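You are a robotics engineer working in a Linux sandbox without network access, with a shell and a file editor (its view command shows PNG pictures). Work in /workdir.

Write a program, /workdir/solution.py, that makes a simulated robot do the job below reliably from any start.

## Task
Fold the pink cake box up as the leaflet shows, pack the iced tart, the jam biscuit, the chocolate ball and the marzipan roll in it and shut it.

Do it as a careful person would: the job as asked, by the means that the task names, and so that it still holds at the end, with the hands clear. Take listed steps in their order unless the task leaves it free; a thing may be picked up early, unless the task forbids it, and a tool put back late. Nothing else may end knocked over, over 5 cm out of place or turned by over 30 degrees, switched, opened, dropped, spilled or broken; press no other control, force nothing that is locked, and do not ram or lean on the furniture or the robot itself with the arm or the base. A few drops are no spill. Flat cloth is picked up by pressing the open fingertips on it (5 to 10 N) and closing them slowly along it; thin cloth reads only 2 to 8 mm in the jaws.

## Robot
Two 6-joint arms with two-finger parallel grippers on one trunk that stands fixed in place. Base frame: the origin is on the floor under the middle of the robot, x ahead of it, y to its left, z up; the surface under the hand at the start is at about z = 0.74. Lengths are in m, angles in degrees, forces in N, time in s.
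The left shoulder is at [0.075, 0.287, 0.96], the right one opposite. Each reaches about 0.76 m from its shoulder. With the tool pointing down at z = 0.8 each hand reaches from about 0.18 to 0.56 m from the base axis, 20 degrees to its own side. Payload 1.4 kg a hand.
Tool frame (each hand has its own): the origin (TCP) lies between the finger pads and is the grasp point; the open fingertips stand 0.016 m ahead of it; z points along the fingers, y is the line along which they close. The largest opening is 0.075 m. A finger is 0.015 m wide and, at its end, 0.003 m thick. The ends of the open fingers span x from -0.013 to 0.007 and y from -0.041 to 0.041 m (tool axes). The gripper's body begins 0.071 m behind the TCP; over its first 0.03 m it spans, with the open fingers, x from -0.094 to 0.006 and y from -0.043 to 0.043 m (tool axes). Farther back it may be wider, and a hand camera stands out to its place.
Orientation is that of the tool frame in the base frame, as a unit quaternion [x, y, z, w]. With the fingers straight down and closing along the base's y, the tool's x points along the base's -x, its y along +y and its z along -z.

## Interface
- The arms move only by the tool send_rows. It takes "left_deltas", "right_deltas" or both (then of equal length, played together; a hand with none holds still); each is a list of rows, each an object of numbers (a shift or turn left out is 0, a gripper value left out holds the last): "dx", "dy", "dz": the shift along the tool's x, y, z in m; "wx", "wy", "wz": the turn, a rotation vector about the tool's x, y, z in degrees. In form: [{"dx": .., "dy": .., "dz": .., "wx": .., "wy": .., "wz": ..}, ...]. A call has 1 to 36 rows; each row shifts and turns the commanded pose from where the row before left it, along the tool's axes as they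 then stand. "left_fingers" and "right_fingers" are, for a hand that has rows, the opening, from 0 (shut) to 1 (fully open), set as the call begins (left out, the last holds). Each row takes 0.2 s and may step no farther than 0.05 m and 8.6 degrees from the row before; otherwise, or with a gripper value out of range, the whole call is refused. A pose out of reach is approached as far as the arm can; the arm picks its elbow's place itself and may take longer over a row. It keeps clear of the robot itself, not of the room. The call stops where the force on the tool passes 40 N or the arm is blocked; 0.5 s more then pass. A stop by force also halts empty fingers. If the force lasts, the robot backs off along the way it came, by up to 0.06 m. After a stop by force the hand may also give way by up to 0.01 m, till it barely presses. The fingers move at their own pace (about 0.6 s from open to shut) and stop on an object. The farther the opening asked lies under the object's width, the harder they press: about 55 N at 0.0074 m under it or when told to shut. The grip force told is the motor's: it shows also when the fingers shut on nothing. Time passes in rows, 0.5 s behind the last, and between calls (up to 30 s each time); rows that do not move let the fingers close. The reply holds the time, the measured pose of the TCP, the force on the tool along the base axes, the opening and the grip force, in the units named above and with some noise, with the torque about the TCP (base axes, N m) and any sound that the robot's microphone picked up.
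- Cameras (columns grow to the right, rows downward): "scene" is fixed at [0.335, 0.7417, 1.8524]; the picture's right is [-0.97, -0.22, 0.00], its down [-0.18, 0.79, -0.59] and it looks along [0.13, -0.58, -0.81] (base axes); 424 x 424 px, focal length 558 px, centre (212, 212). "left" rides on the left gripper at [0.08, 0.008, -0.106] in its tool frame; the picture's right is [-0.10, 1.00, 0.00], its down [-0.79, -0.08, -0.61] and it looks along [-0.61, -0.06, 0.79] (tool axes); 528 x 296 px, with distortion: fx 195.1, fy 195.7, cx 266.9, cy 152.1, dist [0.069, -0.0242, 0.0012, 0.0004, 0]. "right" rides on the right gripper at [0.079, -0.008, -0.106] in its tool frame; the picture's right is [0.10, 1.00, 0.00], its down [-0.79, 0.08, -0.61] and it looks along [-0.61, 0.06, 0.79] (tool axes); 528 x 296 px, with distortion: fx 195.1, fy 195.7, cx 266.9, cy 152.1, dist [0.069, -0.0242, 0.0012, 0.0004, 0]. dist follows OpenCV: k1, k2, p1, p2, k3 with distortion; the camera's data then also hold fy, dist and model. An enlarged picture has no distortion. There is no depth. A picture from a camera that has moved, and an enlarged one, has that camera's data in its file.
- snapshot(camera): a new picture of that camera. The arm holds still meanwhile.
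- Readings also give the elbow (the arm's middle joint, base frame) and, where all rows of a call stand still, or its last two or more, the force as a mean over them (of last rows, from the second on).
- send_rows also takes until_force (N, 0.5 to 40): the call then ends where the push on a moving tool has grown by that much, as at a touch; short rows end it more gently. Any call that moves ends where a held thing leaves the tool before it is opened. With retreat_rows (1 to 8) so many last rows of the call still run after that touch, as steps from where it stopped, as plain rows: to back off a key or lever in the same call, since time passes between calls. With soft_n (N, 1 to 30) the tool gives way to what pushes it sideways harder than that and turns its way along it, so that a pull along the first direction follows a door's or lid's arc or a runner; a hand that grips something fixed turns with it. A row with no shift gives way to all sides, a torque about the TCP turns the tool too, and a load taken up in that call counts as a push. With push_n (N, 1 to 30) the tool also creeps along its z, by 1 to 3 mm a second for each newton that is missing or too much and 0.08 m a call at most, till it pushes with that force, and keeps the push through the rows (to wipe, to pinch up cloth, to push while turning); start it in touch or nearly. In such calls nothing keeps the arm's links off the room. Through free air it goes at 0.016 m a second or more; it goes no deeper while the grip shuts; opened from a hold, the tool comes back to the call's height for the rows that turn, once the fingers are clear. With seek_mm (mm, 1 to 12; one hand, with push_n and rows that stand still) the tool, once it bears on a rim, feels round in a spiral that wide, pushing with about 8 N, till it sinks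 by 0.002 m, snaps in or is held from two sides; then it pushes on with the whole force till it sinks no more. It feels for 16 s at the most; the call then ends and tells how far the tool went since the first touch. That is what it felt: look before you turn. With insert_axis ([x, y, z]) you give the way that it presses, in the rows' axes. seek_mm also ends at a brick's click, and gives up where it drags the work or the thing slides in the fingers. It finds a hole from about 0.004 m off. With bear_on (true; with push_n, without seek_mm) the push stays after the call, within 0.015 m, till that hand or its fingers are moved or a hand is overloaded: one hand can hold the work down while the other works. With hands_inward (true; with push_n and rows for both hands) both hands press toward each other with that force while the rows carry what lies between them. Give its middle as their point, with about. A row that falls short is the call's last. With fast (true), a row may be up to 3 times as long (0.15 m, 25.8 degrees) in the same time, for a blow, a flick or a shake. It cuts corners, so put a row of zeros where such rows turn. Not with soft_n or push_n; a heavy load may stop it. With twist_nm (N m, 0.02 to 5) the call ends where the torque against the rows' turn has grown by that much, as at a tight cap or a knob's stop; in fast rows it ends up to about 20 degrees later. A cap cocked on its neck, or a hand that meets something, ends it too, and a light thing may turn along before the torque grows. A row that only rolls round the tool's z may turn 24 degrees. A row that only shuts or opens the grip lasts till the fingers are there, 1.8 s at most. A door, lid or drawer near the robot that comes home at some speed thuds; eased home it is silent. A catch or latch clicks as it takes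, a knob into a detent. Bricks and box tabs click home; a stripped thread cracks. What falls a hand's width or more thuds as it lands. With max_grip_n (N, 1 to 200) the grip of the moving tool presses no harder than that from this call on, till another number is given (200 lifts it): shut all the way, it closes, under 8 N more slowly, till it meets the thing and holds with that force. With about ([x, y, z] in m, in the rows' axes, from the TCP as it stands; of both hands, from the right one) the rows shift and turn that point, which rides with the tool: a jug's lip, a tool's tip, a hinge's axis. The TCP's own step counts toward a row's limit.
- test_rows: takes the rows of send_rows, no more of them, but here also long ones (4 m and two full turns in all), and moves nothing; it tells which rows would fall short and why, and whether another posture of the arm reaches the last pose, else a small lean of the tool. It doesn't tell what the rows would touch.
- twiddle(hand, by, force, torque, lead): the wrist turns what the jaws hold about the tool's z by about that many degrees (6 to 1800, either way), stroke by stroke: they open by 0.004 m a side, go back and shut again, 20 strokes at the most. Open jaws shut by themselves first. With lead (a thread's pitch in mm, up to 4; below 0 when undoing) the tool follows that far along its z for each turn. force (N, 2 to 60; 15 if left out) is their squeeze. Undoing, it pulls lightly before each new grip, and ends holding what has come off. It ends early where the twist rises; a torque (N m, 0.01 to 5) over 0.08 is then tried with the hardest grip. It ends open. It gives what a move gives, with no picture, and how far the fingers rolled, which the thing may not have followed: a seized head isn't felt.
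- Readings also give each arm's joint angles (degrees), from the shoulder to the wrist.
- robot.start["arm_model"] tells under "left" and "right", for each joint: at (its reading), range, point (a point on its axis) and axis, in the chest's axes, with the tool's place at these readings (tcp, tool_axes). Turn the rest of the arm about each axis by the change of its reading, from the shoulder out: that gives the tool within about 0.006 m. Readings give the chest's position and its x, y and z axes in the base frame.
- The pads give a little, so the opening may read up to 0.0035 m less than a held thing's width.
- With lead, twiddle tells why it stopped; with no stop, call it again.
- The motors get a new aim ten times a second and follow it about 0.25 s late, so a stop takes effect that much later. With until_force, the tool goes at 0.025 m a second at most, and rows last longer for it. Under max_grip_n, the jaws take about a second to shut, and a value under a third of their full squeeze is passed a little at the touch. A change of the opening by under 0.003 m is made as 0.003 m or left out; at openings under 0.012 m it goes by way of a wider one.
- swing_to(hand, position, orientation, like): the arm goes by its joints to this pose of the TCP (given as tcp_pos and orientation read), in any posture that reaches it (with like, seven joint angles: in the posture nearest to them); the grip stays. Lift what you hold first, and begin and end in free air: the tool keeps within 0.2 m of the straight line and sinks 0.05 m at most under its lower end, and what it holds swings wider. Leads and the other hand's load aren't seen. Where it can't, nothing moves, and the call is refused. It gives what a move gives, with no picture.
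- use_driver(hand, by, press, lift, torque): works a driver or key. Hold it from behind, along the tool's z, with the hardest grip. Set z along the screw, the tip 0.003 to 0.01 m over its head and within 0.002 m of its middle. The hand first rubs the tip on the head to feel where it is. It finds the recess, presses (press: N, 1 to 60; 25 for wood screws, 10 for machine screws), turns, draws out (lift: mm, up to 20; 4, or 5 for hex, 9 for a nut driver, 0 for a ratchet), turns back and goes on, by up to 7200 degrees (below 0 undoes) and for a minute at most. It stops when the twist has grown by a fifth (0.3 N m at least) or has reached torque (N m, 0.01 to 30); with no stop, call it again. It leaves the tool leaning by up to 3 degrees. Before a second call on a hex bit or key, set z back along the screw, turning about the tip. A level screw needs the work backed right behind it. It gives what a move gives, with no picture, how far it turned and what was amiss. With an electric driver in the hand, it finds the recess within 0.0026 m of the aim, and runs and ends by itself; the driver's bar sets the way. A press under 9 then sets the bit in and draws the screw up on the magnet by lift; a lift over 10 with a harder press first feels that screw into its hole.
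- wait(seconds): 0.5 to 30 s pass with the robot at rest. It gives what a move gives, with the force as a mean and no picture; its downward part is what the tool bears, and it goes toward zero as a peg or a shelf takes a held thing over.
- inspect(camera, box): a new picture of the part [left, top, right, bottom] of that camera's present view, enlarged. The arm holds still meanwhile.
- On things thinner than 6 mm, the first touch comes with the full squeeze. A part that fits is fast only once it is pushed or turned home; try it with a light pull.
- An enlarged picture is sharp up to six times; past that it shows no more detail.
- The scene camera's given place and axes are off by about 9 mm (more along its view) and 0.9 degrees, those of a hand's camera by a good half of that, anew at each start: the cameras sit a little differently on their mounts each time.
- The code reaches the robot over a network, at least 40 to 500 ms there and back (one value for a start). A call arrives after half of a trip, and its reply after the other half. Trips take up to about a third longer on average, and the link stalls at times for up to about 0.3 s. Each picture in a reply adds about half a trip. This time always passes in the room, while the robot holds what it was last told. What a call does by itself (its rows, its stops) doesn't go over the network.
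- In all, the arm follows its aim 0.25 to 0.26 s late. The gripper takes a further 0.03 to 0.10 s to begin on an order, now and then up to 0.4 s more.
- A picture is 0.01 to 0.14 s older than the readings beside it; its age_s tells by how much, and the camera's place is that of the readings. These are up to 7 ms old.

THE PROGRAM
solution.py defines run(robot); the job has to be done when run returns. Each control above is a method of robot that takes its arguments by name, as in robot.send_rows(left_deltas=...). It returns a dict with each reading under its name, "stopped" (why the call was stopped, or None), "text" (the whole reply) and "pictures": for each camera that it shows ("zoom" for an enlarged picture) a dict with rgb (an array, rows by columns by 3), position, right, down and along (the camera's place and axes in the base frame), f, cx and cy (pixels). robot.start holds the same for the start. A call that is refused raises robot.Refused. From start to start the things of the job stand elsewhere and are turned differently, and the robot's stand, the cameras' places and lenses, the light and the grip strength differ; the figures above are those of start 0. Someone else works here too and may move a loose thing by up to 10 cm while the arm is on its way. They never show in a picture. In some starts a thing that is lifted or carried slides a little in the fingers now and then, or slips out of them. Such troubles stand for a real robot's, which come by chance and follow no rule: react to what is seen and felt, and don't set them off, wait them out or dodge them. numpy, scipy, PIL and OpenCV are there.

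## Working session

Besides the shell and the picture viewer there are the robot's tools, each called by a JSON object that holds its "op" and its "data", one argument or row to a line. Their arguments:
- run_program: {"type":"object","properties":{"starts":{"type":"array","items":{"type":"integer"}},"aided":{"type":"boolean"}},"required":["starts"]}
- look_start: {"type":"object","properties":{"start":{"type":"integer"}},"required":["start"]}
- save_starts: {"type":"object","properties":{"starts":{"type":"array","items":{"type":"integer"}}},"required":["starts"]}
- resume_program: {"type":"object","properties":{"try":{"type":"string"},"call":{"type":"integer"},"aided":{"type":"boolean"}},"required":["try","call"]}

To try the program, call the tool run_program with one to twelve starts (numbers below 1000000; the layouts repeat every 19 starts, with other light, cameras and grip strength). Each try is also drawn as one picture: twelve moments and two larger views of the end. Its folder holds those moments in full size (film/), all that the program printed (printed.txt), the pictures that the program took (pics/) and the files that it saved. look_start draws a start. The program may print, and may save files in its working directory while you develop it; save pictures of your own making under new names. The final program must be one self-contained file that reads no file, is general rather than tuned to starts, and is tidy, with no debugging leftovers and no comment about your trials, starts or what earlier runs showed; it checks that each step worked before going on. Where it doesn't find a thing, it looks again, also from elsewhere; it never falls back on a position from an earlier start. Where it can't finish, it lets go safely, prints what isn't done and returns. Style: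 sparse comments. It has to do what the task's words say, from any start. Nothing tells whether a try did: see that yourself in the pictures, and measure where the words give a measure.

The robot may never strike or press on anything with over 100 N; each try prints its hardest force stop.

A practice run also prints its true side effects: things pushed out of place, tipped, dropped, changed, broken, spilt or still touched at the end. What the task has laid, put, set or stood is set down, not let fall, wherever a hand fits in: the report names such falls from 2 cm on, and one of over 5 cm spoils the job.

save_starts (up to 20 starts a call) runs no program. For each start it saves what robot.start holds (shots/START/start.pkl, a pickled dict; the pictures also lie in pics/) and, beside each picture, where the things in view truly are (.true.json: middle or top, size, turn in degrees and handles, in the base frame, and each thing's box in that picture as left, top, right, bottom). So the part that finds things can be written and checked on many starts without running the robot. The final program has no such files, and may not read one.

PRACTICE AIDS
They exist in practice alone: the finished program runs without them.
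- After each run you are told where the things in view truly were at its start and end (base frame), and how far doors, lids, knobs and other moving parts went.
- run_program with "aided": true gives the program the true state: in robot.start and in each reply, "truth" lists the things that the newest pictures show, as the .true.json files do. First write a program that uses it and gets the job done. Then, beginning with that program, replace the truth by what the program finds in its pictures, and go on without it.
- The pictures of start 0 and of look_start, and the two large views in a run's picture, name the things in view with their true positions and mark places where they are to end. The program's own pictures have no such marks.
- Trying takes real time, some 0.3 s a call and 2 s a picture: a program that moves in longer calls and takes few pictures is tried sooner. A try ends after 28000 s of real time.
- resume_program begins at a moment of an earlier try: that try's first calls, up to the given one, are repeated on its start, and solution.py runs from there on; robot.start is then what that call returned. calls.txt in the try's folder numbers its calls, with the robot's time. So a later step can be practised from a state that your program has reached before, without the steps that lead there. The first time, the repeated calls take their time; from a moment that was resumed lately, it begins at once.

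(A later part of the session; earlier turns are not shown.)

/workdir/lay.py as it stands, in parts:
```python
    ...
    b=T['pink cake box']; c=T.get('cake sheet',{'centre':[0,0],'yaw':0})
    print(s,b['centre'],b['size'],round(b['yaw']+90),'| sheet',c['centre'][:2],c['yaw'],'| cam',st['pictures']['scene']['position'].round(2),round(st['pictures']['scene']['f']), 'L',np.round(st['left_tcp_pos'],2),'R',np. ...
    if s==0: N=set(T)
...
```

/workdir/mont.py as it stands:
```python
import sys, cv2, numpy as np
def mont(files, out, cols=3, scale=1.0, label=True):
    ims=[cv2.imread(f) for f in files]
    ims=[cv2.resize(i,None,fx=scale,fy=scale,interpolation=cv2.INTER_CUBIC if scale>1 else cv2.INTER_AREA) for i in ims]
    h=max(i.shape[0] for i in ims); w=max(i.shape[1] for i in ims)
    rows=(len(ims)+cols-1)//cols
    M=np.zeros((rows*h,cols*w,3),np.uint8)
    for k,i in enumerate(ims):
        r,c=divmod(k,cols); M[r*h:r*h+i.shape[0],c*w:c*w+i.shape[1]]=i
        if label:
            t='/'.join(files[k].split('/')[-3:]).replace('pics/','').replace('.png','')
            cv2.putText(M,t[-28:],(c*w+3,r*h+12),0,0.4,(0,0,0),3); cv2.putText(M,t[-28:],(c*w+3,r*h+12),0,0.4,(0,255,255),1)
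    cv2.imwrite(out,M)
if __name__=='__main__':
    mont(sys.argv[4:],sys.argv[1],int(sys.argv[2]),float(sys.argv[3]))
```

```bash
cd /workdir; grep -v "^left_\|^right_\|^chest" runs/004_start0/printed.txt | cut -c1-300 | tail -22; ls runs/004_start0/pics/*.png; cat runs/004_start0/calls.txt | tail -11
```

```text
3.0 [0.3761, 0.1542, 0.8964] [ 0.23 -0.23 -0.11] [-2.2, 0.0, 0.0] None [] True
4.1 [0.3761, 0.1542, 0.8964] [ 0.23 -0.23 -0.11] [-2.3, 0.9, -0.3] None [] True
4.9 [0.376, 0.1536, 0.8962] [ 0.23 -0.23 -0.23] [-0.2, 0.0, -0.1] None [] True
6.0 [0.3731, 0.1542, 0.8927] [ 0.46  0.11 -0.23] [1.8, -1.4, -1.1] None [] True
6.8 [0.3716, 0.1538, 0.8934] [ 0.34 -0.   -0.23] [7.0, -1.5, -0.3] None [] True
7.7 [0.3707, 0.1544, 0.8933] [ 0.34  0.23 -0.23] [0.6, -0.3, -1.4] None [] True
8.6 [0.3708, 0.154, 0.8948] [ 0.34  0.23 -0.23] [-0.3, 0.2, -1.4] None [] True
9.5 [0.3705, 0.1544, 0.8968] [ 0.34  0.23 -0.23] [0.3, 1.1, -1.5] None [] True
10.4 [0.3702, 0.1545, 0.8981] [ 0.46  0.34 -0.23] [0.5, 0.9, -1.5] None [] True
4.002242565155029
{'stopped': None, 'text': 'taken', 'taken': ''}
4.500308275222778
4.913408279418945
17.9 [0.3708, 0.1528, 0.7581] [ 0.23 -0.   -0.11] [0.6, 0.0, 0.4] stopped in row 16 (left hand): the force on the tool changed by as much as was asked; the commanded pose now lies on the row's line, as far along as the tool got [] True
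t: 17.9
left joints allow a turn about the tool's z of: [140.0, -90.0]
stopped in row 16 (left hand): the force on the tool changed by as much as was asked; the commanded pose now lies on the row's line, as far along as the tool got
19.1 [0.3708, 0.1528, 0.7581] [ 0.23 -0.   -0.11] [-0.2, 0.3, 0.5] None [] True
20.8 [0.369, 0.1528, 0.7835] [ 0.23  0.11 -0.23] [-3.2, 1.4, -1.9] None [] True
22.6 [0.3709, 0.1522, 0.7854] [-0.12 -0.12 79.77] [3.9, -0.9, -2.7] None [] True
{'stopped': None, 'text': 'every row is in reach', 'every row is in reach': '', 'truth': [{'name': 'pink cake box', 'centre': [0.407, 0.15, 0.741], 'size': [0.181, 0.117, 0.002], 'yaw': -84.0, 'tilt': 0, 'foot_top_z': [0.74, 0.742]}, {'name': 'iced tart', 'centre': [0.486, -0.153, 0.756], 'size': [0
11.751469850540161
runs/004_start0/pics/000_left.png
runs/004_start0/pics/000_right.png
runs/004_start0/pics/000_scene.png
runs/004_start0/pics/012_left.png
runs/004_start0/pics/013_zoom.png
runs/004_start0/pics/017_left.png
runs/004_start0/pics/018_zoom.png
runs/004_start0/pics/020_zoom.png
runs/004_start0/pics/022_zoom.png
11 10.5 s snapshot
12 10.8 s inspect
13 17.9 s send_rows
14 19.1 s wait
15 19.2 s snapshot
16 19.5 s inspect
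17 20.8 s send_rows
18 21.0 s inspect
19 22.6 s send_rows
20 22.7 s inspect
21 23.0 s test_rows
```

```bash
cd /workdir; python3 mont.py tmp/a.png 3 1.0 runs/004_start0/pics/0{12_left,13_zoom,17_left,18_zoom,20_zoom,22_zoom}.png; cat runs/004_start0/pics/013_zoom.json
```

```text
{"position": [0.2918, 0.1618, 1.005], "right": [0.1008, 0.9949, 0.0055], "down": [0.7898, -0.0833, 0.6077], "along": [0.605, -0.057, -0.7942], "f": 520.6, "cx": 271.5, "cy": 138.0, "age_s": 0.095}
```

View /workdir/tmp/a.png

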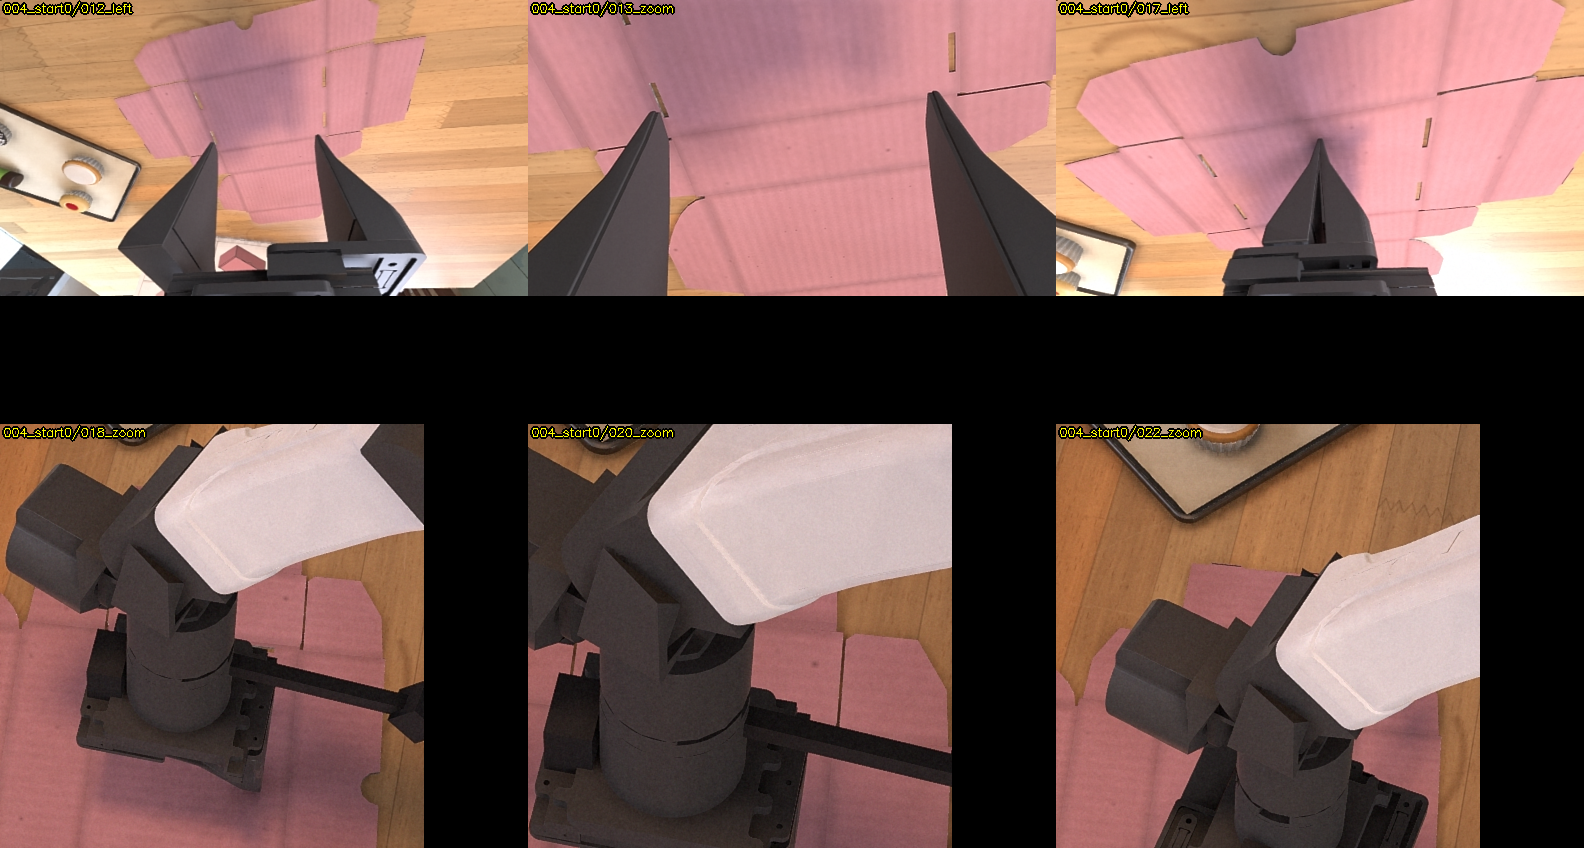

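```bash
mkdir -p /workdir/dev; cd /workdir/dev; cat > kin.py <<'EOF'
import numpy as np
from scipy.spatial.transform import Rotation as Rot
X,Y,Z=np.eye(3)
def rot(axis,deg): return Rot.from_rotvec(np.radians(deg)*np.asarray(axis,float)/np.linalg.norm(axis)).as_matrix()
def unit(v): v=np.asarray(v,float); return v/np.linalg.norm(v)
DOWN=np.diag([-1.,1,-1])
LIM=np.array([[-148,173],[-88,118],[2,175],[-88,88],[2,178],[-118,118]],float)
def ik(hand,p,R):
    s=1 if hand=='left' else -1
    w=np.asarray(p)-0.0438*R[:,0]-0.1664*R[:,2]-np.array([0.06,0.3*s,0.96])
    a=np.arctan2(w[1],w[0]); rad=np.array([np.cos(a),np.sin(a),0]); tan=np.cross(Z,rad)
    z=R[:,2]; pitch=np.arctan2(z@rad,z[2])%(2*np.pi); side=np.arcsin(np.clip(z@tan,-1,1))
    r=w@rad-0.02-0.074*np.sin(pitch); h=w[2]-0.074*np.cos(pitch)
    d=np.hypot(r,h); l1,l2=0.264,0.2523
    c=(d*d-l1*l1-l2*l2)/(2*l1*l2)
    if abs(c)>1: return None
    e=np.arccos(c); q2=np.arctan2(r,h)-np.arctan2(l2*np.sin(e),l1+l2*c)
    q3=e+np.radians(13.77); q4=pitch-q2-q3
    x0=rad*np.cos(pitch)-Z*np.sin(pitch)
    roll=np.arctan2(np.cross(x0,R[:,0])@z,x0@R[:,0])
    q=np.degrees([-s*a,q2,q3,q4,np.pi/2+s*side,-s*roll])
    return q
def margin(hand,p,R):
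    q=ik(hand,p,R)
    if q is None: return -99
    m=np.minimum(q-LIM[:,0],LIM[:,1]-q); m[2]=min(m[2],q[2]-25)
    return m.min()
def fk_model(m,q):
    p=np.array(m['tcp']); R=np.array(m['tool_axes']).T
    for i in range(6,-1,-1):
        ax=np.array(m['axis'][i])
        if not ax.any(): continue
        Q=rot(ax,q[i]-m['at'][i]); o=np.array(m['point'][i]); p=o+Q@(p-o); R=Q@R
    return p+[0,0,0.96],R
if __name__=='__main__':
    import pickle
    st=pickle.load(open('/workdir/shots/0/start.pkl','rb'))
    rng=np.random.default_rng(0)
    for h in ('left','right'):
        for k in range(3):
            q=np.array(st['arm_model'][h]['at'])+rng.uniform(-25,25,7); q[2]=0
            p,R=fk_model(st['arm_model'][h],q)
            print(h,np.delete(q,2).round(1),ik(h,p,R).round(1))
EOF
python3 kin.py
```

```text
left [ 47.6  -1.2  61.4  99.7 110.7  45.9] [ 47.6  -1.2  61.5  99.7 110.7  46. ]
left [ 52.2  12.5 101.4  59.1 107.9  17.3] [ 52.2  12.5 101.4  59.1 107.9  17.3]
left [52.2 -5.9 87.7 74.  86.2 17. ] [52.2 -5.9 87.7 74.  86.2 17. ]
right [ -7.1  16.2 108.3  64.1 114.9  35.9] [ -7.1  16.2 108.4  64.1 114.9  35.9]
right [ 21.   15.2  97.   51.6 101.1  13.1] [ 21.   15.2  97.1  51.6 101.1  13.1]
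right [  2.2   7.  124.2  62.8  93.6   3. ] [  2.2   6.9 124.3  62.8  93.6   3. ]
```

```bash
cd /workdir/dev; cat > lib.py <<'EOF'
import pickle, numpy as np, cv2
from kin import *
LOG=[None]
def log(*a):
    if LOG[0] is None: LOG[0]=open('log.txt','w')
    print(*a,file=LOG[0],flush=True)
np.set_printoptions(suppress=True,precision=4,linewidth=200)
def tool(yaw=0,tilt=0,side=0):
    """yaw about z; tilt>0 swings the tips toward the hand's back (+x at yaw 0); side>0 swings them toward +y"""
    return rot(Z,yaw)@rot(Y,-tilt)@rot(X,side)@DOWN
TIP=np.array([0,0,0.016])
class Rig:
    def __init__(s,robot):
        s.robot=robot; s.r=robot.start; s.truth={}; s.note(robot.start)
        s.cmd={h:s.pose(h) for h in ('left','right')}
    def note(s,r):
        if 't' in r: s.r=r
        s.seen=[t['name'] for t in r.get('truth',[])]
        for t in r.get('truth',[]): s.truth[t['name'].replace('pink cake box ','')]=t
        return r
    def pose(s,h): return np.array(s.r[h+'_tcp_pos']),Rot.from_quat(s.r[h+'_orientation']).as_matrix()
    def tip(s,h): p,R=s.pose(h); return p+R@TIP
    def force(s,h): return np.array(s.r[h+'_ft_force'])
    def rows(s,h,path,step,turn,n=None):
        p,R=s.cmd[h]; out=[]; poses=[]
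        for q,Q in path:
            q=np.asarray(q,float); w=Rot.from_matrix(R.T@Q).as_rotvec(); p0,R0=p,R
            k=n or max(1,int(np.ceil(max(np.linalg.norm(q-p)/step,np.degrees(np.linalg.norm(w))/turn))))
            t0=p0+R0@TIP; t1=q+Q@TIP
            for i in range(1,k+1):
                R1=R0@Rot.from_rotvec(w*i/k).as_matrix(); p1=t0+(t1-t0)*i/k-R1@TIP
                d=R.T@(p1-p); dw=np.degrees(w/k)
                out.append(dict(zip(('dx','dy','dz','wx','wy','wz'),map(float,np.r_[d,dw])))); poses.append((p1,R1)); p,R=p1,R1
        return out,poses
    def go(s,paths,step=0.03,turn=8,fingers=None,n=None,**kw):
        """paths: hand -> list of (tip position, R)"""
        rows={};poses={}
        for h,path in paths.items():
            rows[h],poses[h]=s.rows(h,[(np.asarray(t,float)-R@TIP,R) for t,R in path],step,turn,n)
        N=max(map(len,rows.values()))
        for h in rows:
            poses[h]+=[poses[h][-1]]*(N-len(rows[h])); rows[h]+=[dict(dx=0.0)]*(N-len(rows[h]))
        for i in range(0,N,36):
            a={h+'_deltas':rows[h][i:i+36] for h in rows}
            for h,f in (fingers or {}).items(): a[h+'_fingers']=float(f)
            r=s.note(s.robot.send_rows(**a,**kw))
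            for h in rows: s.cmd[h]=poses[h][min(i+36,N)-1]
            if r['stopped'] or 'push_n' in kw or 'soft_n' in kw:
                for h in rows: s.cmd[h]=(s.pose(h)[0],s.cmd[h][1] if len(rows[h])==1 or not any(abs(x.get(k,0))>1e-6 for x in rows[h] for k in('wx','wy','wz')) else s.pose(h)[1])
            if r['stopped']:
                log('  stop:',r['stopped'][:150]); break
        ex=[l for l in r['text'].split('\n') if not l.startswith(('left_','right_','t:','chest','left joints','right joints','stopped'))]
        if ex: log('  txt:',ex)
        return r
    def move(s,h,t,R=None,f=None,**kw):
        R=s.cmd[h][1] if R is None else R
        return s.go({h:[(t,R)]},fingers=None if f is None else {h:f},**kw)
    def ctip(s,h): return s.cmd[h][0]+s.cmd[h][1]@TIP
    def by(s,h,d,**kw): return s.move(h,s.ctip(h)+d,**kw)
    def snap(s,c): return s.note(s.robot.snapshot(camera=c))['pictures'][c]
    def zoom(s,c,box): return s.note(s.robot.inspect(camera=c,box=[float(b) for b in box]))['pictures']['zoom']
    def zoom_at(s,p,size=0.2,cam=None):
        c=s.scene; d=np.asarray(p)-c['position']; z=d@c['along']; u=c['cx']+c['f']*(d@c['right'])/z; v=c['cy']+c['f']*(d@c['down'])/z; r=c['f']*size/2/z
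        u=np.clip(u,r,424-r); v=np.clip(v,r,424-r)
        return s.zoom('scene',[u-r,v-r,u+r,v+r])
    def angles(s):
        return ' '.join(f"{''.join(w[0] for w in n.split())}={t['now']:.0f}" for n,t in s.truth.items() if 'now' in t and 'pink cake box '+n in s.seen)
    def state(s,h,tag=''):
        log(f"{tag} t={s.r['t']} {h} tip",s.tip(h),'cmd',s.ctip(h),'F',s.force(h),'w',s.r[h+'_width'])
def boxframe(t):
    return np.array([*t['centre'][:2],0.74]),rot(Z,t['yaw']+90)
EOF
cat > ../solution.py <<'EOF'
import sys; sys.path.insert(0,'/workdir/dev')
from lib import *
def run(robot):
    g=Rig(robot); g.scene=robot.start['pictures']['scene']
    o,B=boxframe(g.truth['pink cake box'])
    g.move('left',[0.25,0.0,1.05],f=0)
    g.move('left',[0.2,-0.02,1.05])
    for u,v in [(-0.04,-0.12),(-0.04,0.12),(0.09,-0.12),(0.09,0.12),(0.2,-0.06),(0.2,0.06),(-0.04,0)]:
        g.zoom_at(o+B@[u,v,0],0.2)
    g.zoom_at(o+B@[0.08,0,0],0.45)
    P=np.array([0.55,0.15,0.92]); c=unit(g.scene['position']-P); z=unit(X-c*(c@X))
    for f in (0,1):
      for nm,R in (('side',np.c_[np.cross(-c,z),-c,z]),('front',np.c_[-c,np.cross(z,-c),z])):
        log(nm,margin('left',P,R),ik('left',P,R))
        g.move('left',P,R,f=f); g.state('left')
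        g.zoom_at(P-0.06*z,0.25); log(g.pose('left'))
        g.snap('left')
EOF
```

```text
(no output)
```

{"op": "run_program", "data": {
  "starts": [0],
  "aided": true
}}

```text
start 0: the program ran to its end; ended at 20 s after 22 calls; force stops 0; side effects: none; picture: runs/005_start0/film.png
truly, at the start (base frame, m): pink cake box middle [0.407, 0.15, 0.741], turned -84.0 degrees; iced tart middle [0.486, -0.153, 0.756], turned -41.0 degrees; pink cake box inside top [0.411, 0.15, 0.742], turned -84.0 degrees; jam biscuit middle [0.558, -0.216, 0.756], turned -41.0 degrees; chocolate ball middle [0.407, -0.244, 0.759], turned -41.0 degrees; marzipan roll middle [0.48, -0.307, 0.756], turned -35.0 degrees; cake sheet middle [0.483, -0.23, 0.744], turned -41.0 degrees; pink cake box front wall middle [0.323, 0.141, 0.741], turned to 0.0 degrees (shut 90.0, open 0.0); pink cake box right front ear middle [0.337, 0.028, 0.741], turned to -0.0 degrees (shut 90.0, open 0.0); pink cake box left front ear middle [0.312, 0.254, 0.741], turned to -0.0 degrees (shut 90.0, open 0.0); pink cake box right inner wall middle [0.426, -0.022, 0.741], turned to 0.0 degrees (shut 90.0, open 0.0); pink cake box right outer wall middle [0.42, 0.034, 0.741], turned to -0.0 degrees (shut 90.0, open 0.0); pink cake box right wall top middle [0.423, 0.005, 0.741], turned to 0.0 degrees (shut 90.0, open 0.0); pink cake box left outer wall middle [0.394, 0.266, 0.741], turned to -0.0 degrees (shut 90.0, open 0.0); pink cake box left wall top middle [0.391, 0.294, 0.741], turned to 0.0 degrees (shut 90.0, open 0.0); pink cake box back wall middle [0.491, 0.159, 0.741], turned to -0.0 degrees (shut 90.0, open 0.0)
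truly, at the end (base frame, m): pink cake box middle [0.407, 0.15, 0.741], turned -84.0 degrees; iced tart middle [0.486, -0.153, 0.756], turned -41.0 degrees; pink cake box inside top [0.411, 0.15, 0.742], turned -84.0 degrees; jam biscuit middle [0.558, -0.216, 0.756], turned -41.0 degrees; chocolate ball middle [0.407, -0.244, 0.759], turned -41.0 degrees; marzipan roll middle [0.48, -0.307, 0.756], turned -35.0 degrees; pink cake box back wall middle [0.491, 0.159, 0.741], turned to -0.0 degrees (shut 90.0, open 0.0); pink cake box left back ear middle [0.477, 0.272, 0.741], turned to 0.0 degrees (shut 90.0, open 0.0); pink cake box left outer wall middle [0.394, 0.266, 0.741], turned to -0.0 degrees (shut 90.0, open 0.0); pink cake box lid middle [0.574, 0.168, 0.741], turned to 0.0 degrees (shut 90.0, open 0.0); pink cake box left wall top middle [0.391, 0.294, 0.741], turned to 0.0 degrees (shut 90.0, open 0.0); pink cake box front wall middle [0.323, 0.141, 0.741], turned to 0.0 degrees (shut 90.0, open 0.0); pink cake box left lid wing middle [0.565, 0.269, 0.741], turned to 0.0 degrees (shut 90.0, open 0.0); pink cake box right back ear middle [0.502, 0.045, 0.741], turned to 0.0 degrees (shut 90.0, open 0.0); pink cake box right outer wall middle [0.42, 0.034, 0.741], turned to -0.0 degrees (shut 90.0, open 0.0); pink cake box left inner wall middle [0.388, 0.322, 0.741], turned to 0.0 degrees (shut 90.0, open 0.0)
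truly, parts that move: pink cake box front wall turns from 90 (shut) to 0 (open) degrees: 0 at the start, 0 to 0 on the way, 0 at the end; pink cake box right front ear turns from 90 (shut) to 0 (open) degrees: -0 at the start, -0 to -0 on the way, -0 at the end; pink cake box left front ear turns from 90 (shut) to 0 (open) degrees: -0 at the start, -0 to -0 on the way, -0 at the end; pink cake box right inner wall turns from 90 (shut) to 0 (open) degrees: 0 at the start, 0 to 0 on the way, 0 at the end; pink cake box right outer wall turns from 90 (shut) to 0 (open) degrees: -0 at the start, -0 to -0 on the way, -0 at the end; pink cake box right wall top turns from 90 (shut) to 0 (open) degrees: 0 at the start, 0 to 0 on the way, 0 at the end; pink cake box left outer wall turns from 90 (shut) to 0 (open) degrees: -0 at the start, -0 to -0 on the way, -0 at the end; pink cake box left wall top turns from 90 (shut) to 0 (open) degrees: 0 at the start, 0 to 0 on the way, 0 at the end
```

```bash
cd /workdir; cat runs/005_start0/log.txt; ls runs/005_start0/pics/*.png | xargs -n1 basename | tr '\n' ' '; python3 mont.py tmp/a.png 4 0.9 $(ls runs/005_start0/pics/*zoom.png | tail -5)
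```

```text
  txt: ['left hand out of reach, approached as far as the arm can: row 2 (row 2: joint 4 at its end (1 is at the shoulder); short by 0.023 m and 0.0 degrees)']
side -17.42881564259794 [  21.7091   56.5348  128.4348 -105.4288  117.2718  118.0483]
  txt: ['left hand out of reach, approached as far as the arm can: row 15 (row 15: joint 4 at its end (1 is at the shoulder); short by 0.013 m and 5.0 degrees)']
 t=8.3 left tip [0.4685 0.1743 0.9169] cmd [0.55 0.15 0.92] F [-0.6 -0.1  1.6] w 0.0
(array([0.4533, 0.1788, 0.9192]), array([[-0.2567, -0.1847,  0.9487],
       [-0.9503, -0.1308, -0.2826],
       [ 0.1762, -0.9741, -0.142 ]]))
front -8.244089696257717 [ 24.3428  42.2902 133.2311 -96.2441 119.8606  27.4972]
 t=11.9 left tip [0.4682 0.1757 0.9126] cmd [0.55 0.15 0.92] F [ 2.3  0.9 -4. ] w 0.0
(array([0.453 , 0.1802, 0.9149]), array([[-0.1904,  0.256 ,  0.9477],
       [-0.1351,  0.9494, -0.2836],
       [-0.9724, -0.182 , -0.1462]]))
side -17.42881564259794 [  21.7091   56.5348  128.4348 -105.4288  117.2718  118.0483]
 t=15.4 left tip [0.4691 0.1744 0.9158] cmd [0.55 0.15 0.92] F [-0.2  0.3  3.9] w 0.0749
(array([0.4539, 0.1789, 0.9181]), array([[-0.2567, -0.1847,  0.9487],
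       [-0.9503, -0.1308, -0.2826],
       [ 0.1762, -0.9741, -0.142 ]]))
front -8.244089696257717 [ 24.3428  42.2902 133.2311 -96.2441 119.8606  27.4972]
 t=19.0 left tip [0.4684 0.1751 0.9133] cmd [0.55 0.15 0.92] F [-0.6  0.5 -1.4] w 0.0749
(array([0.4532, 0.1796, 0.9156]), array([[-0.1877,  0.2563,  0.9482],
       [-0.1355,  0.9494, -0.2835],
       [-0.9728, -0.1817, -0.1434]]))
000_left.png 000_right.png 000_scene.png 003_zoom.png 004_zoom.png 005_zoom.png 006_zoom.png 007_zoom.png 008_zoom.png 009_zoom.png 010_zoom.png 013_zoom.png 014_left.png 016_zoom.png 017_left.png 020_zoom.png 021_left.png 023_zoom.png 024_left.png 
```

View /workdir/tmp/a.png

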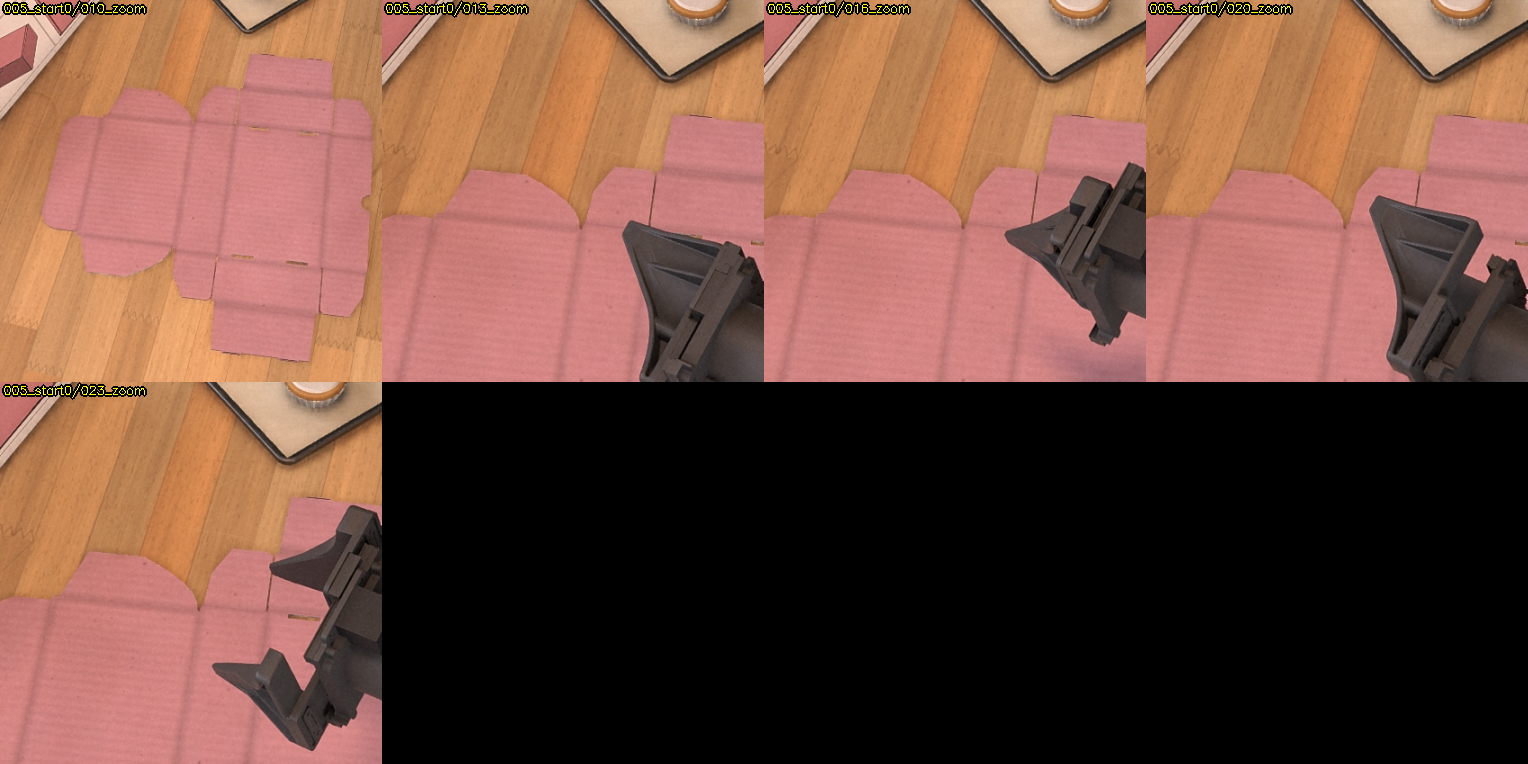

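```bash
cd /workdir/dev; cat > viz.py <<'EOF'
import json,cv2,numpy as np
from kin import *
def load(f):
    c=json.load(open(f.replace('.png','.json'))); c={k:(np.array(v) if isinstance(v,list) else v) for k,v in c.items()}
    c['rgb']=cv2.imread(f)[:,:,::-1].copy(); return c
def proj(c,P):
    d=np.asarray(P)-c['position']; z=d@c['along']; x=d@c['right']/z; y=d@c['down']/z
    if 'dist' in c:
        k1,k2,p1,p2,k3=c['dist']; r=x*x+y*y; k=1+k1*r+k2*r*r+k3*r**3
        x,y=x*k+2*p1*x*y+p2*(r+2*x*x),y*k+p1*(r+2*y*y)+2*p2*x*y
    return np.stack([c['cx']+c['f']*x,c['cy']+c.get('fy',c['f'])*y],-1)
def rect(c,o,a,b,ra,rb,res=0.0004,grid=0.01):
    A,Bv=np.meshgrid(np.arange(*ra,res),np.arange(*rb,res))
    uv=(proj(c,o+A[...,None]*a+Bv[...,None]*b)-0.5).astype(np.float32)
    im=cv2.remap(c['rgb'][:,:,::-1].copy(),uv[...,0],uv[...,1],cv2.INTER_CUBIC)
    if grid: im=drawgrid(im,ra,rb,res,grid)
    return im
def drawgrid(im,ra,rb,res,grid):
    ov=im.copy()
    for k in range(int(np.ceil(ra[0]/grid)),int(ra[1]/grid)+1):
        x=int(round((k*grid-ra[0])/res)); cv2.line(ov,(x,0),(x,im.shape[0]),(255,255,0) if k%5 else (255,0,0),1)
    for k in range(int(np.ceil(rb[0]/grid)),int(rb[1]/grid)+1):
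        y=int(round((k*grid-rb[0])/res)); cv2.line(ov,(0,y),(im.shape[1],y),(255,255,0) if k%5 else (255,0,0),1)
    im=cv2.addWeighted(im,0.7,ov,0.3,0)
    for k in range(int(np.ceil(ra[0]/grid)),int(ra[1]/grid)+1):
        if k%2==0: cv2.putText(im,str(round(k*grid*1000)),(int((k*grid-ra[0])/res)-8,10),0,0.35,(255,255,255),1)
    for k in range(int(np.ceil(rb[0]/grid)),int(rb[1]/grid)+1):
        if k%2==0: cv2.putText(im,str(round(k*grid*1000)),(0,int((k*grid-rb[0])/res)+4),0,0.35,(255,255,255),1)
    return im
EOF
cat > t1.py <<'EOF'
from viz import *
d='/workdir/runs/005_start0/pics/'
p=np.array([0.4533, 0.1788, 0.9192]);R=np.array([[-0.2567, -0.1847,  0.9487],[-0.9503, -0.1308, -0.2826],[ 0.1762, -0.9741, -0.142 ]])
p2=np.array([0.453 , 0.1802, 0.9149]);R2=np.array([[-0.1904,  0.256 ,  0.9477],[-0.1351,  0.9494, -0.2836],[-0.9724, -0.182 , -0.1462]])
g=lambda i:(255*(i/255)**0.6).astype(np.uint8)
a=rect(load(d+'013_zoom.png'),p,R[:,0],R[:,2],(-0.11,0.04),(-0.11,0.04),0.0003)
b=rect(load(d+'016_zoom.png'),p2,R2[:,1],R2[:,2],(-0.075,0.075),(-0.11,0.04),0.0003)
c=rect(load(d+'023_zoom.png'),p2,R2[:,1],R2[:,2],(-0.075,0.075),(-0.11,0.04),0.0003)
cv2.imwrite('../tmp/a.png',g(np.hstack([a,b,c])))
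o=np.array([0.407,0.15,0.742]);B=rot(Z,6.3)
cv2.imwrite('../tmp/b.png',rect(load(d+'010_zoom.png'),o,B[:,0],-B[:,1],(-0.13,0.3),(-0.22,0.22),0.0005,0))
EOF
python3 t1.py
```

```text
(no output)
```

View /workdir/tmp/a.png

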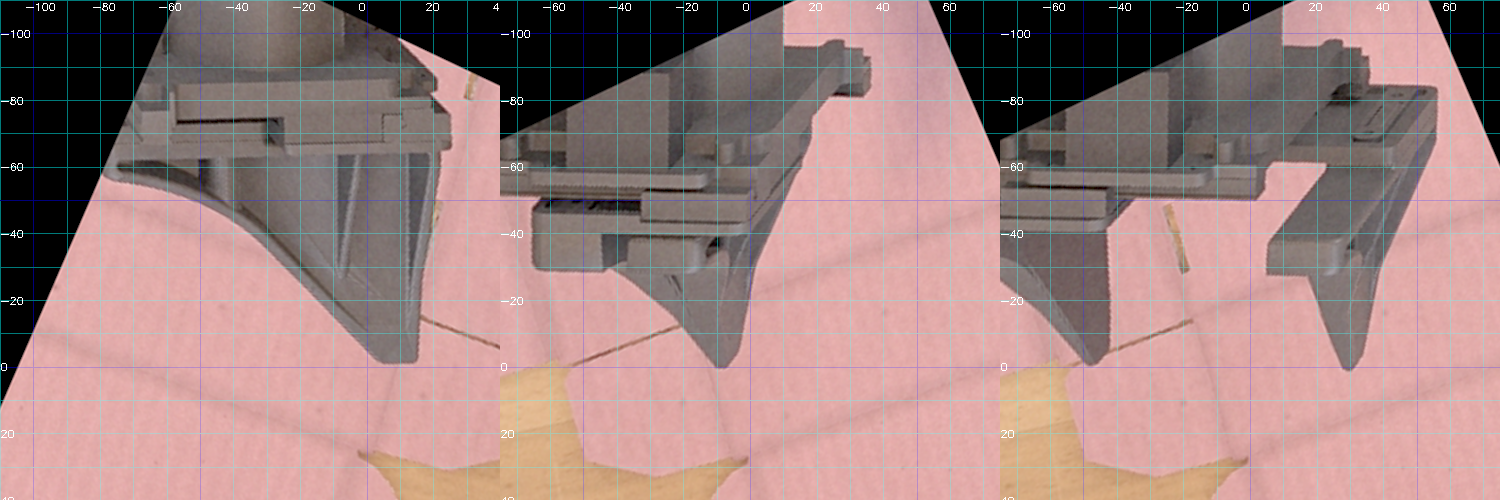

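```bash
cd /workdir/dev; cat > t2.py <<'EOF'
from viz import *
from scipy.optimize import least_squares
d='/workdir/runs/005_start0/pics/'
o=np.array([0.407,0.15,0.742]);B=rot(Z,6.3)
ra,rb,res=(-0.14,0.31),(-0.225,0.225),0.0003
acc=0;W=0
for k in range(3,11):
    c=load(d+f'{k:03d}_zoom.png'); im=rect(c,o,B[:,0],B[:,1],ra,rb,res,0).astype(float)
    c['rgb']=np.zeros_like(c['rgb']); c['rgb'][4:-4,4:-4]=255; w=(rect(c,o,B[:,0],B[:,1],ra,rb,res,0)>250)*(1 if k<10 else 1e-3)
    acc=acc+im*w; W=W+w
im=(acc/np.maximum(W,1e-9)).astype(np.uint8)
cv2.imwrite('../tmp/blank.png',im)
cv2.imwrite('../tmp/b.png',drawgrid(im,ra,rb,res,0.01))
EOF
python3 t2.py
```

```text
(no output)
```

View /workdir/tmp/b.png

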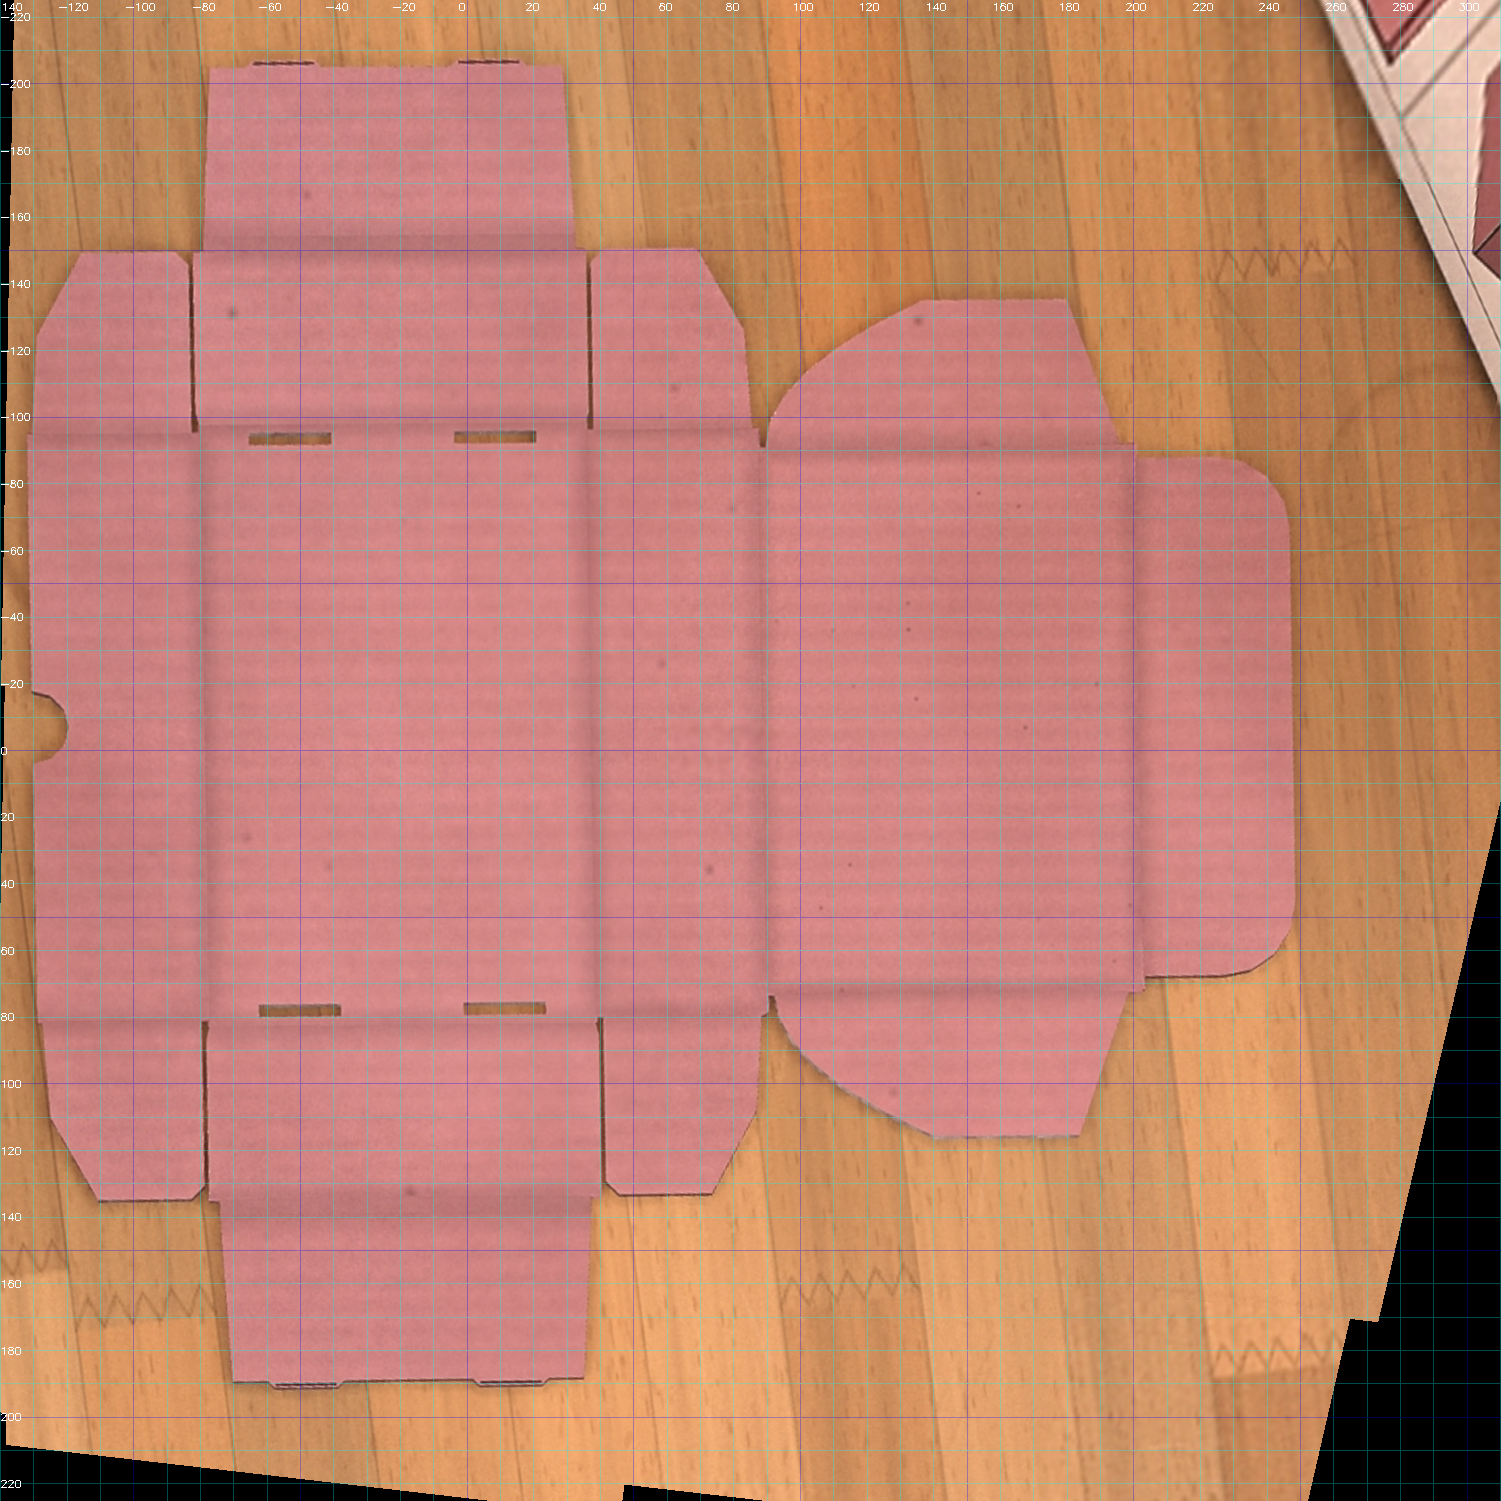

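```bash
cd /workdir/dev; cat > vis.py <<'EOF'
import cv2,numpy as np
from kin import *
from scipy.ndimage import map_coordinates, gaussian_filter1d
CARD=0.0015
def mirror(h): return h+[(u,-v) for u,v in h[::-1]]
def flip(p,su=1,sv=1): return [(u*su,v*sv) for u,v in p]
EAR=[(60,88.5),(60,138.5),(64.5,142.5),(93,142.5),(106.5,118),(109,88.5)]
WING=[(112.5,82.4),(114.5,91),(120,100),(133,112),(146,120),(158,125.5),(202.5,125.5),(217.5,82.4)]
# name: parent, point on the crease, crease axis, outline (mm, flat)
PANELS={'floor':(None,None,None,mirror([(-58.5,90.8),(58.5,90.8)])),
 'front':('floor',(-58.5,0),(0,1),mirror([(-100,0),(-103,7.4),(-110.5,10.5),(-110.5,88.5),(-58.5,88.5)])[:-1]),
 'back':('floor',(58.5,0),(0,-1),mirror([(58.5,88.5),(110.7,88.5)])),
 'lid':('back',(110.7,0),(0,-1),mirror([(110.7,82.4),(223.5,82.4)])),
 'tuck':('lid',(223.5,0),(0,-1),mirror([(223.5,78),(247,78),(256,76),(263,71),(267.5,64),(269.5,55)]))}
for s,n in ((1,'L'),(-1,'R')):
    PANELS['outer'+n]=('floor',(0,90.8*s),(s,0),flip([(-58.5,90.8),(-58.5,142.8),(58.5,142.8),(58.5,90.8)],1,s))
    PANELS['top'+n]=('outer'+n,(0,142.8*s),(s,0),flip([(-55.5,142.8),(-55.5,147.6),(55.5,147.6),(55.5,142.8)],1,s))
    PANELS['inner'+n]=('top'+n,(0,147.6*s),(s,0),flip([(-55.5,147.6),(-52.7,197.2),(52.7,197.2),(55.5,147.6)],1,s))
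    PANELS['fear'+n]=('front',(0,88.5*s),(s,0),flip(EAR,-1,s))
    PANELS['bear'+n]=('back',(0,88.5*s),(s,0),flip(EAR,1,s))
    PANELS['wing'+n]=('lid',(0,82.4*s),(s,0),flip(WING,1,s))
def panel_frames(ang):
    F={'floor':(np.array([0,0,CARD/2]),np.eye(3))}
    for n,(par,pt,ax,_) in PANELS.items():
        if par:
            o,R=F[par]; Q=rot([*ax,0],ang.get(n,0)); c=np.array([*pt,0])/1000
            F[n]=(o+R@(c-Q@c),R@Q)
    return F
def on_panel(F,n,u,v,w=0):
    o,R=F[n]; return o+R@np.array([u,v,w])/1000
def outlines(ang):
    F=panel_frames(ang)
    return {n:F[n][0]+np.c_[np.array(P[3])/1000,np.zeros(len(P[3]))]@F[n][1].T for n,P in PANELS.items()}
def cam_axes(c): return np.c_[c['right'],c['down'],c['along']]
def pix(c,D):
    z=np.maximum(D[...,2],1e-3); x=D[...,0]/z; y=D[...,1]/z
    if 'dist' in c:
        k1,k2,p1,p2,k3=c['dist']; r=np.minimum(x*x+y*y,3.0); k=1+k1*r+k2*r*r+k3*r**3
        x,y=x*k+2*p1*x*y+p2*(r+2*x*x),y*k+p1*(r+2*y*y)+2*p2*x*y
    return np.stack([c['cx']-.5+c['f']*x,c['cy']-.5+c.get('fy',c['f'])*y],-1)
def pinkness(rgb):
    l=np.log(cv2.GaussianBlur(rgb.astype(np.float32),(0,0),0.7)+8)
    return l[...,0]*0.6+l[...,2]-1.6*l[...,1]
def flat_edge(step=0.004):
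    h=[(-100,0),(-103,7.4),(-110.5,10.5),(-110.5,88.5)]+flip(EAR,-1)[::-1][:-2]+[(-55.5,142.8),(-52.7,197.2),(52.7,197.2),(55.5,142.8)]+EAR[2:]+WING+[(223.5,82.4)]+PANELS['tuck'][3][:6]
    P=np.array(mirror(h))/1000; out=[];nr=[]
    for a,b in zip(P,np.roll(P,-1,0)):
        L=np.linalg.norm(b-a)
        if L<0.006: continue
        t=(b-a)/L; k=max(1,int((L-0.004)/step))
        for s in (np.arange(k)+.5)/k: out.append(a+t*(0.002+s*(L-0.004))); nr.append([-t[1],t[0]])
    return np.c_[out,np.full(len(out),CARD)],np.c_[nr,np.zeros(len(nr))]
def sample(im,uv): return map_coordinates(im,[uv[...,1],uv[...,0]],order=1,mode='nearest')
def fit_edges(c,p,R,P,N,spans=(25,12,6,3,3),prior=(0.02,0.1),dbg=None):
    """camera pose (p,R) in the frame of the edge points P with outward normals N"""
    im=pinkness(c['rgb']); val=cv2.GaussianBlur(c['rgb'].max(2).astype(np.float32),(0,0),0.7); H,W=im.shape
    p0,R0=p,R
    for span in spans:
        uv=pix(c,(P-p)@R); T=np.cross(N,Z) ; t=pix(c,(P+1e-3*T-p)@R)-uv; n=np.c_[-t[:,1],t[:,0]]; n/=np.linalg.norm(n,axis=1,keepdims=True)+1e-9
        n*=np.sign(np.sum(n*(pix(c,(P+1e-3*N-p)@R)-uv),1))[:,None]
        s=np.arange(-span-3,span+3.01,0.5); S=uv[:,None]+s[:,None]*n[:,None]
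        pr=sample(im,S); vv=sample(val,S); g=-gaussian_filter1d(pr,2,order=1,axis=1)*2
        lit=np.minimum(np.roll(vv,5,1),np.roll(vv,-5,1))/np.maximum(np.roll(vv,5,1),np.roll(vv,-5,1))>0.62
        g=g*lit; g[:,:6]=0; g[:,-6:]=0
        k=np.argmax(g*np.exp(-.5*(s/span/1.2)**2),1).clip(1,len(s)-2); i=np.arange(len(k)); a,b,cc=g[i,k-1],g[i,k],g[i,k+1]
        d=s[k]+np.clip(0.25*(a-cc)/np.minimum(a-2*b+cc,-1e-9),-.5,.5)
        ok=(b>0.03)&(uv[:,0]>3)&(uv[:,0]<W-4)&(uv[:,1]>3)&(uv[:,1]<H-4)&(((P-p)@R)[:,2]>0.03)
        q=(uv+d[:,None]*n)[ok]; n=n[ok]; Q=P[ok]
        def res(x):
            return np.sum((pix(c,(Q-p0-x[:3])@(Rot.from_rotvec(x[3:]).as_matrix()@R0))-q)*n,1)
        x=np.r_[p-p0,Rot.from_matrix(R@R0.T).as_rotvec()]; L=np.diag(1/np.repeat(prior,3)**2)
        for it in range(8):
            r=res(x); J=np.stack([(res(x+1e-5*e)-r)/1e-5 for e in np.eye(6)],1); w=1/(1+(r/max(0.7,span/4*0.7**it))**2)
            A=J.T@(J*w[:,None])+L; x=x-np.linalg.solve(A,J.T@(w*r)+L@x)
        p,R=p0+x[:3],Rot.from_rotvec(x[3:]).as_matrix()@R0
    r=res(x); good=np.abs(r)<1.2
    if dbg is not None: dbg.update(q=q,good=good,r=r,Q=Q,cov=np.linalg.inv(A))
    return p,R,good.sum(),np.sqrt(np.mean(r[good]**2)) if good.any() else 9
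def draw(c,p,R,ang={},k=2,dbg=None):
    im=cv2.resize(c['rgb'][:,:,::-1],None,fx=k,fy=k,interpolation=cv2.INTER_CUBIC)
    for n,P in outlines(ang).items():
        Q=np.concatenate([a+(b-a)*np.linspace(0,1,8)[:,None] for a,b in zip(P,np.roll(P,-1,0))])
        D=(Q-p)@R
        if D[:,2].min()>0.01: cv2.polylines(im,[(((pix(c,D)+.5)*k-.5)*16).astype(np.int32)],True,(255,255,0),1,cv2.LINE_AA,4)
    if dbg:
        for q,g in zip(dbg['q'],dbg['good']): cv2.circle(im,tuple(((q+.5)*k).astype(int)),1,(0,255,0) if g else (0,0,255),-1)
    return im
EOF
cat > t3.py <<'EOF'
from viz import load
from vis import *
o=np.array([0.407,0.15,0.74]);B=rot(Z,6.3)
P,N=flat_edge(); ims=[]
for f in ['004_start0/pics/000_left','004_start0/pics/000_right','004_start0/pics/012_left','004_start0/pics/017_left']:
    c=load('/workdir/runs/'+f+'.png'); p0=B.T@(c['position']-o); R0=B.T@cam_axes(c); dbg={}
    p,R,n,rms=fit_edges(c,p0,R0,P,N,dbg=dbg)
    tipc=np.array([0,0,0.016])-[0.08,0.008,-0.106]; tipc=np.array([[-.1,1,0],[-.79,-.08,-.61],[-.61,-.06,.79]])@tipc
    print(f,n,len(dbg['q']),round(rms,2),'dcam',(B@(p-p0)*1000).round(1),'rot',(B@Rot.from_matrix(R@R0.T).as_rotvec(degrees=True)).round(2),'dtip',(B@(p+R@tipc-p0-R0@tipc)*1000).round(1))
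    ims.append(draw(c,p,R,k=1.5,dbg=dbg))
cv2.imwrite('../tmp/a.png',np.vstack([np.hstack(ims[:2]),np.hstack(ims[2:])]))
EOF
python3 t3.py
```

```text
004_start0/pics/000_left 260 261 0.35 dcam [-4.3  2.6 -2.6] rot [0.02 0.97 1.13] dtip [-6.2  4.2 -4. ]
004_start0/pics/000_right 195 195 0.36 dcam [ 2.9 11.4 -8. ] rot [-0.75 -1.73 -1.79] dtip [ 6.7  7.3 -5.6]
004_start0/pics/012_left 233 247 0.44 dcam [-4.6  4.  -1.8] rot [-0.51  0.93  1.23] dtip [-6.4  4.5 -3. ]
004_start0/pics/017_left 155 185 0.4 dcam [-5.4  4.2 -0.5] rot [-0.53  0.88  1.2 ] dtip [-7.1  4.8 -1.7]
```

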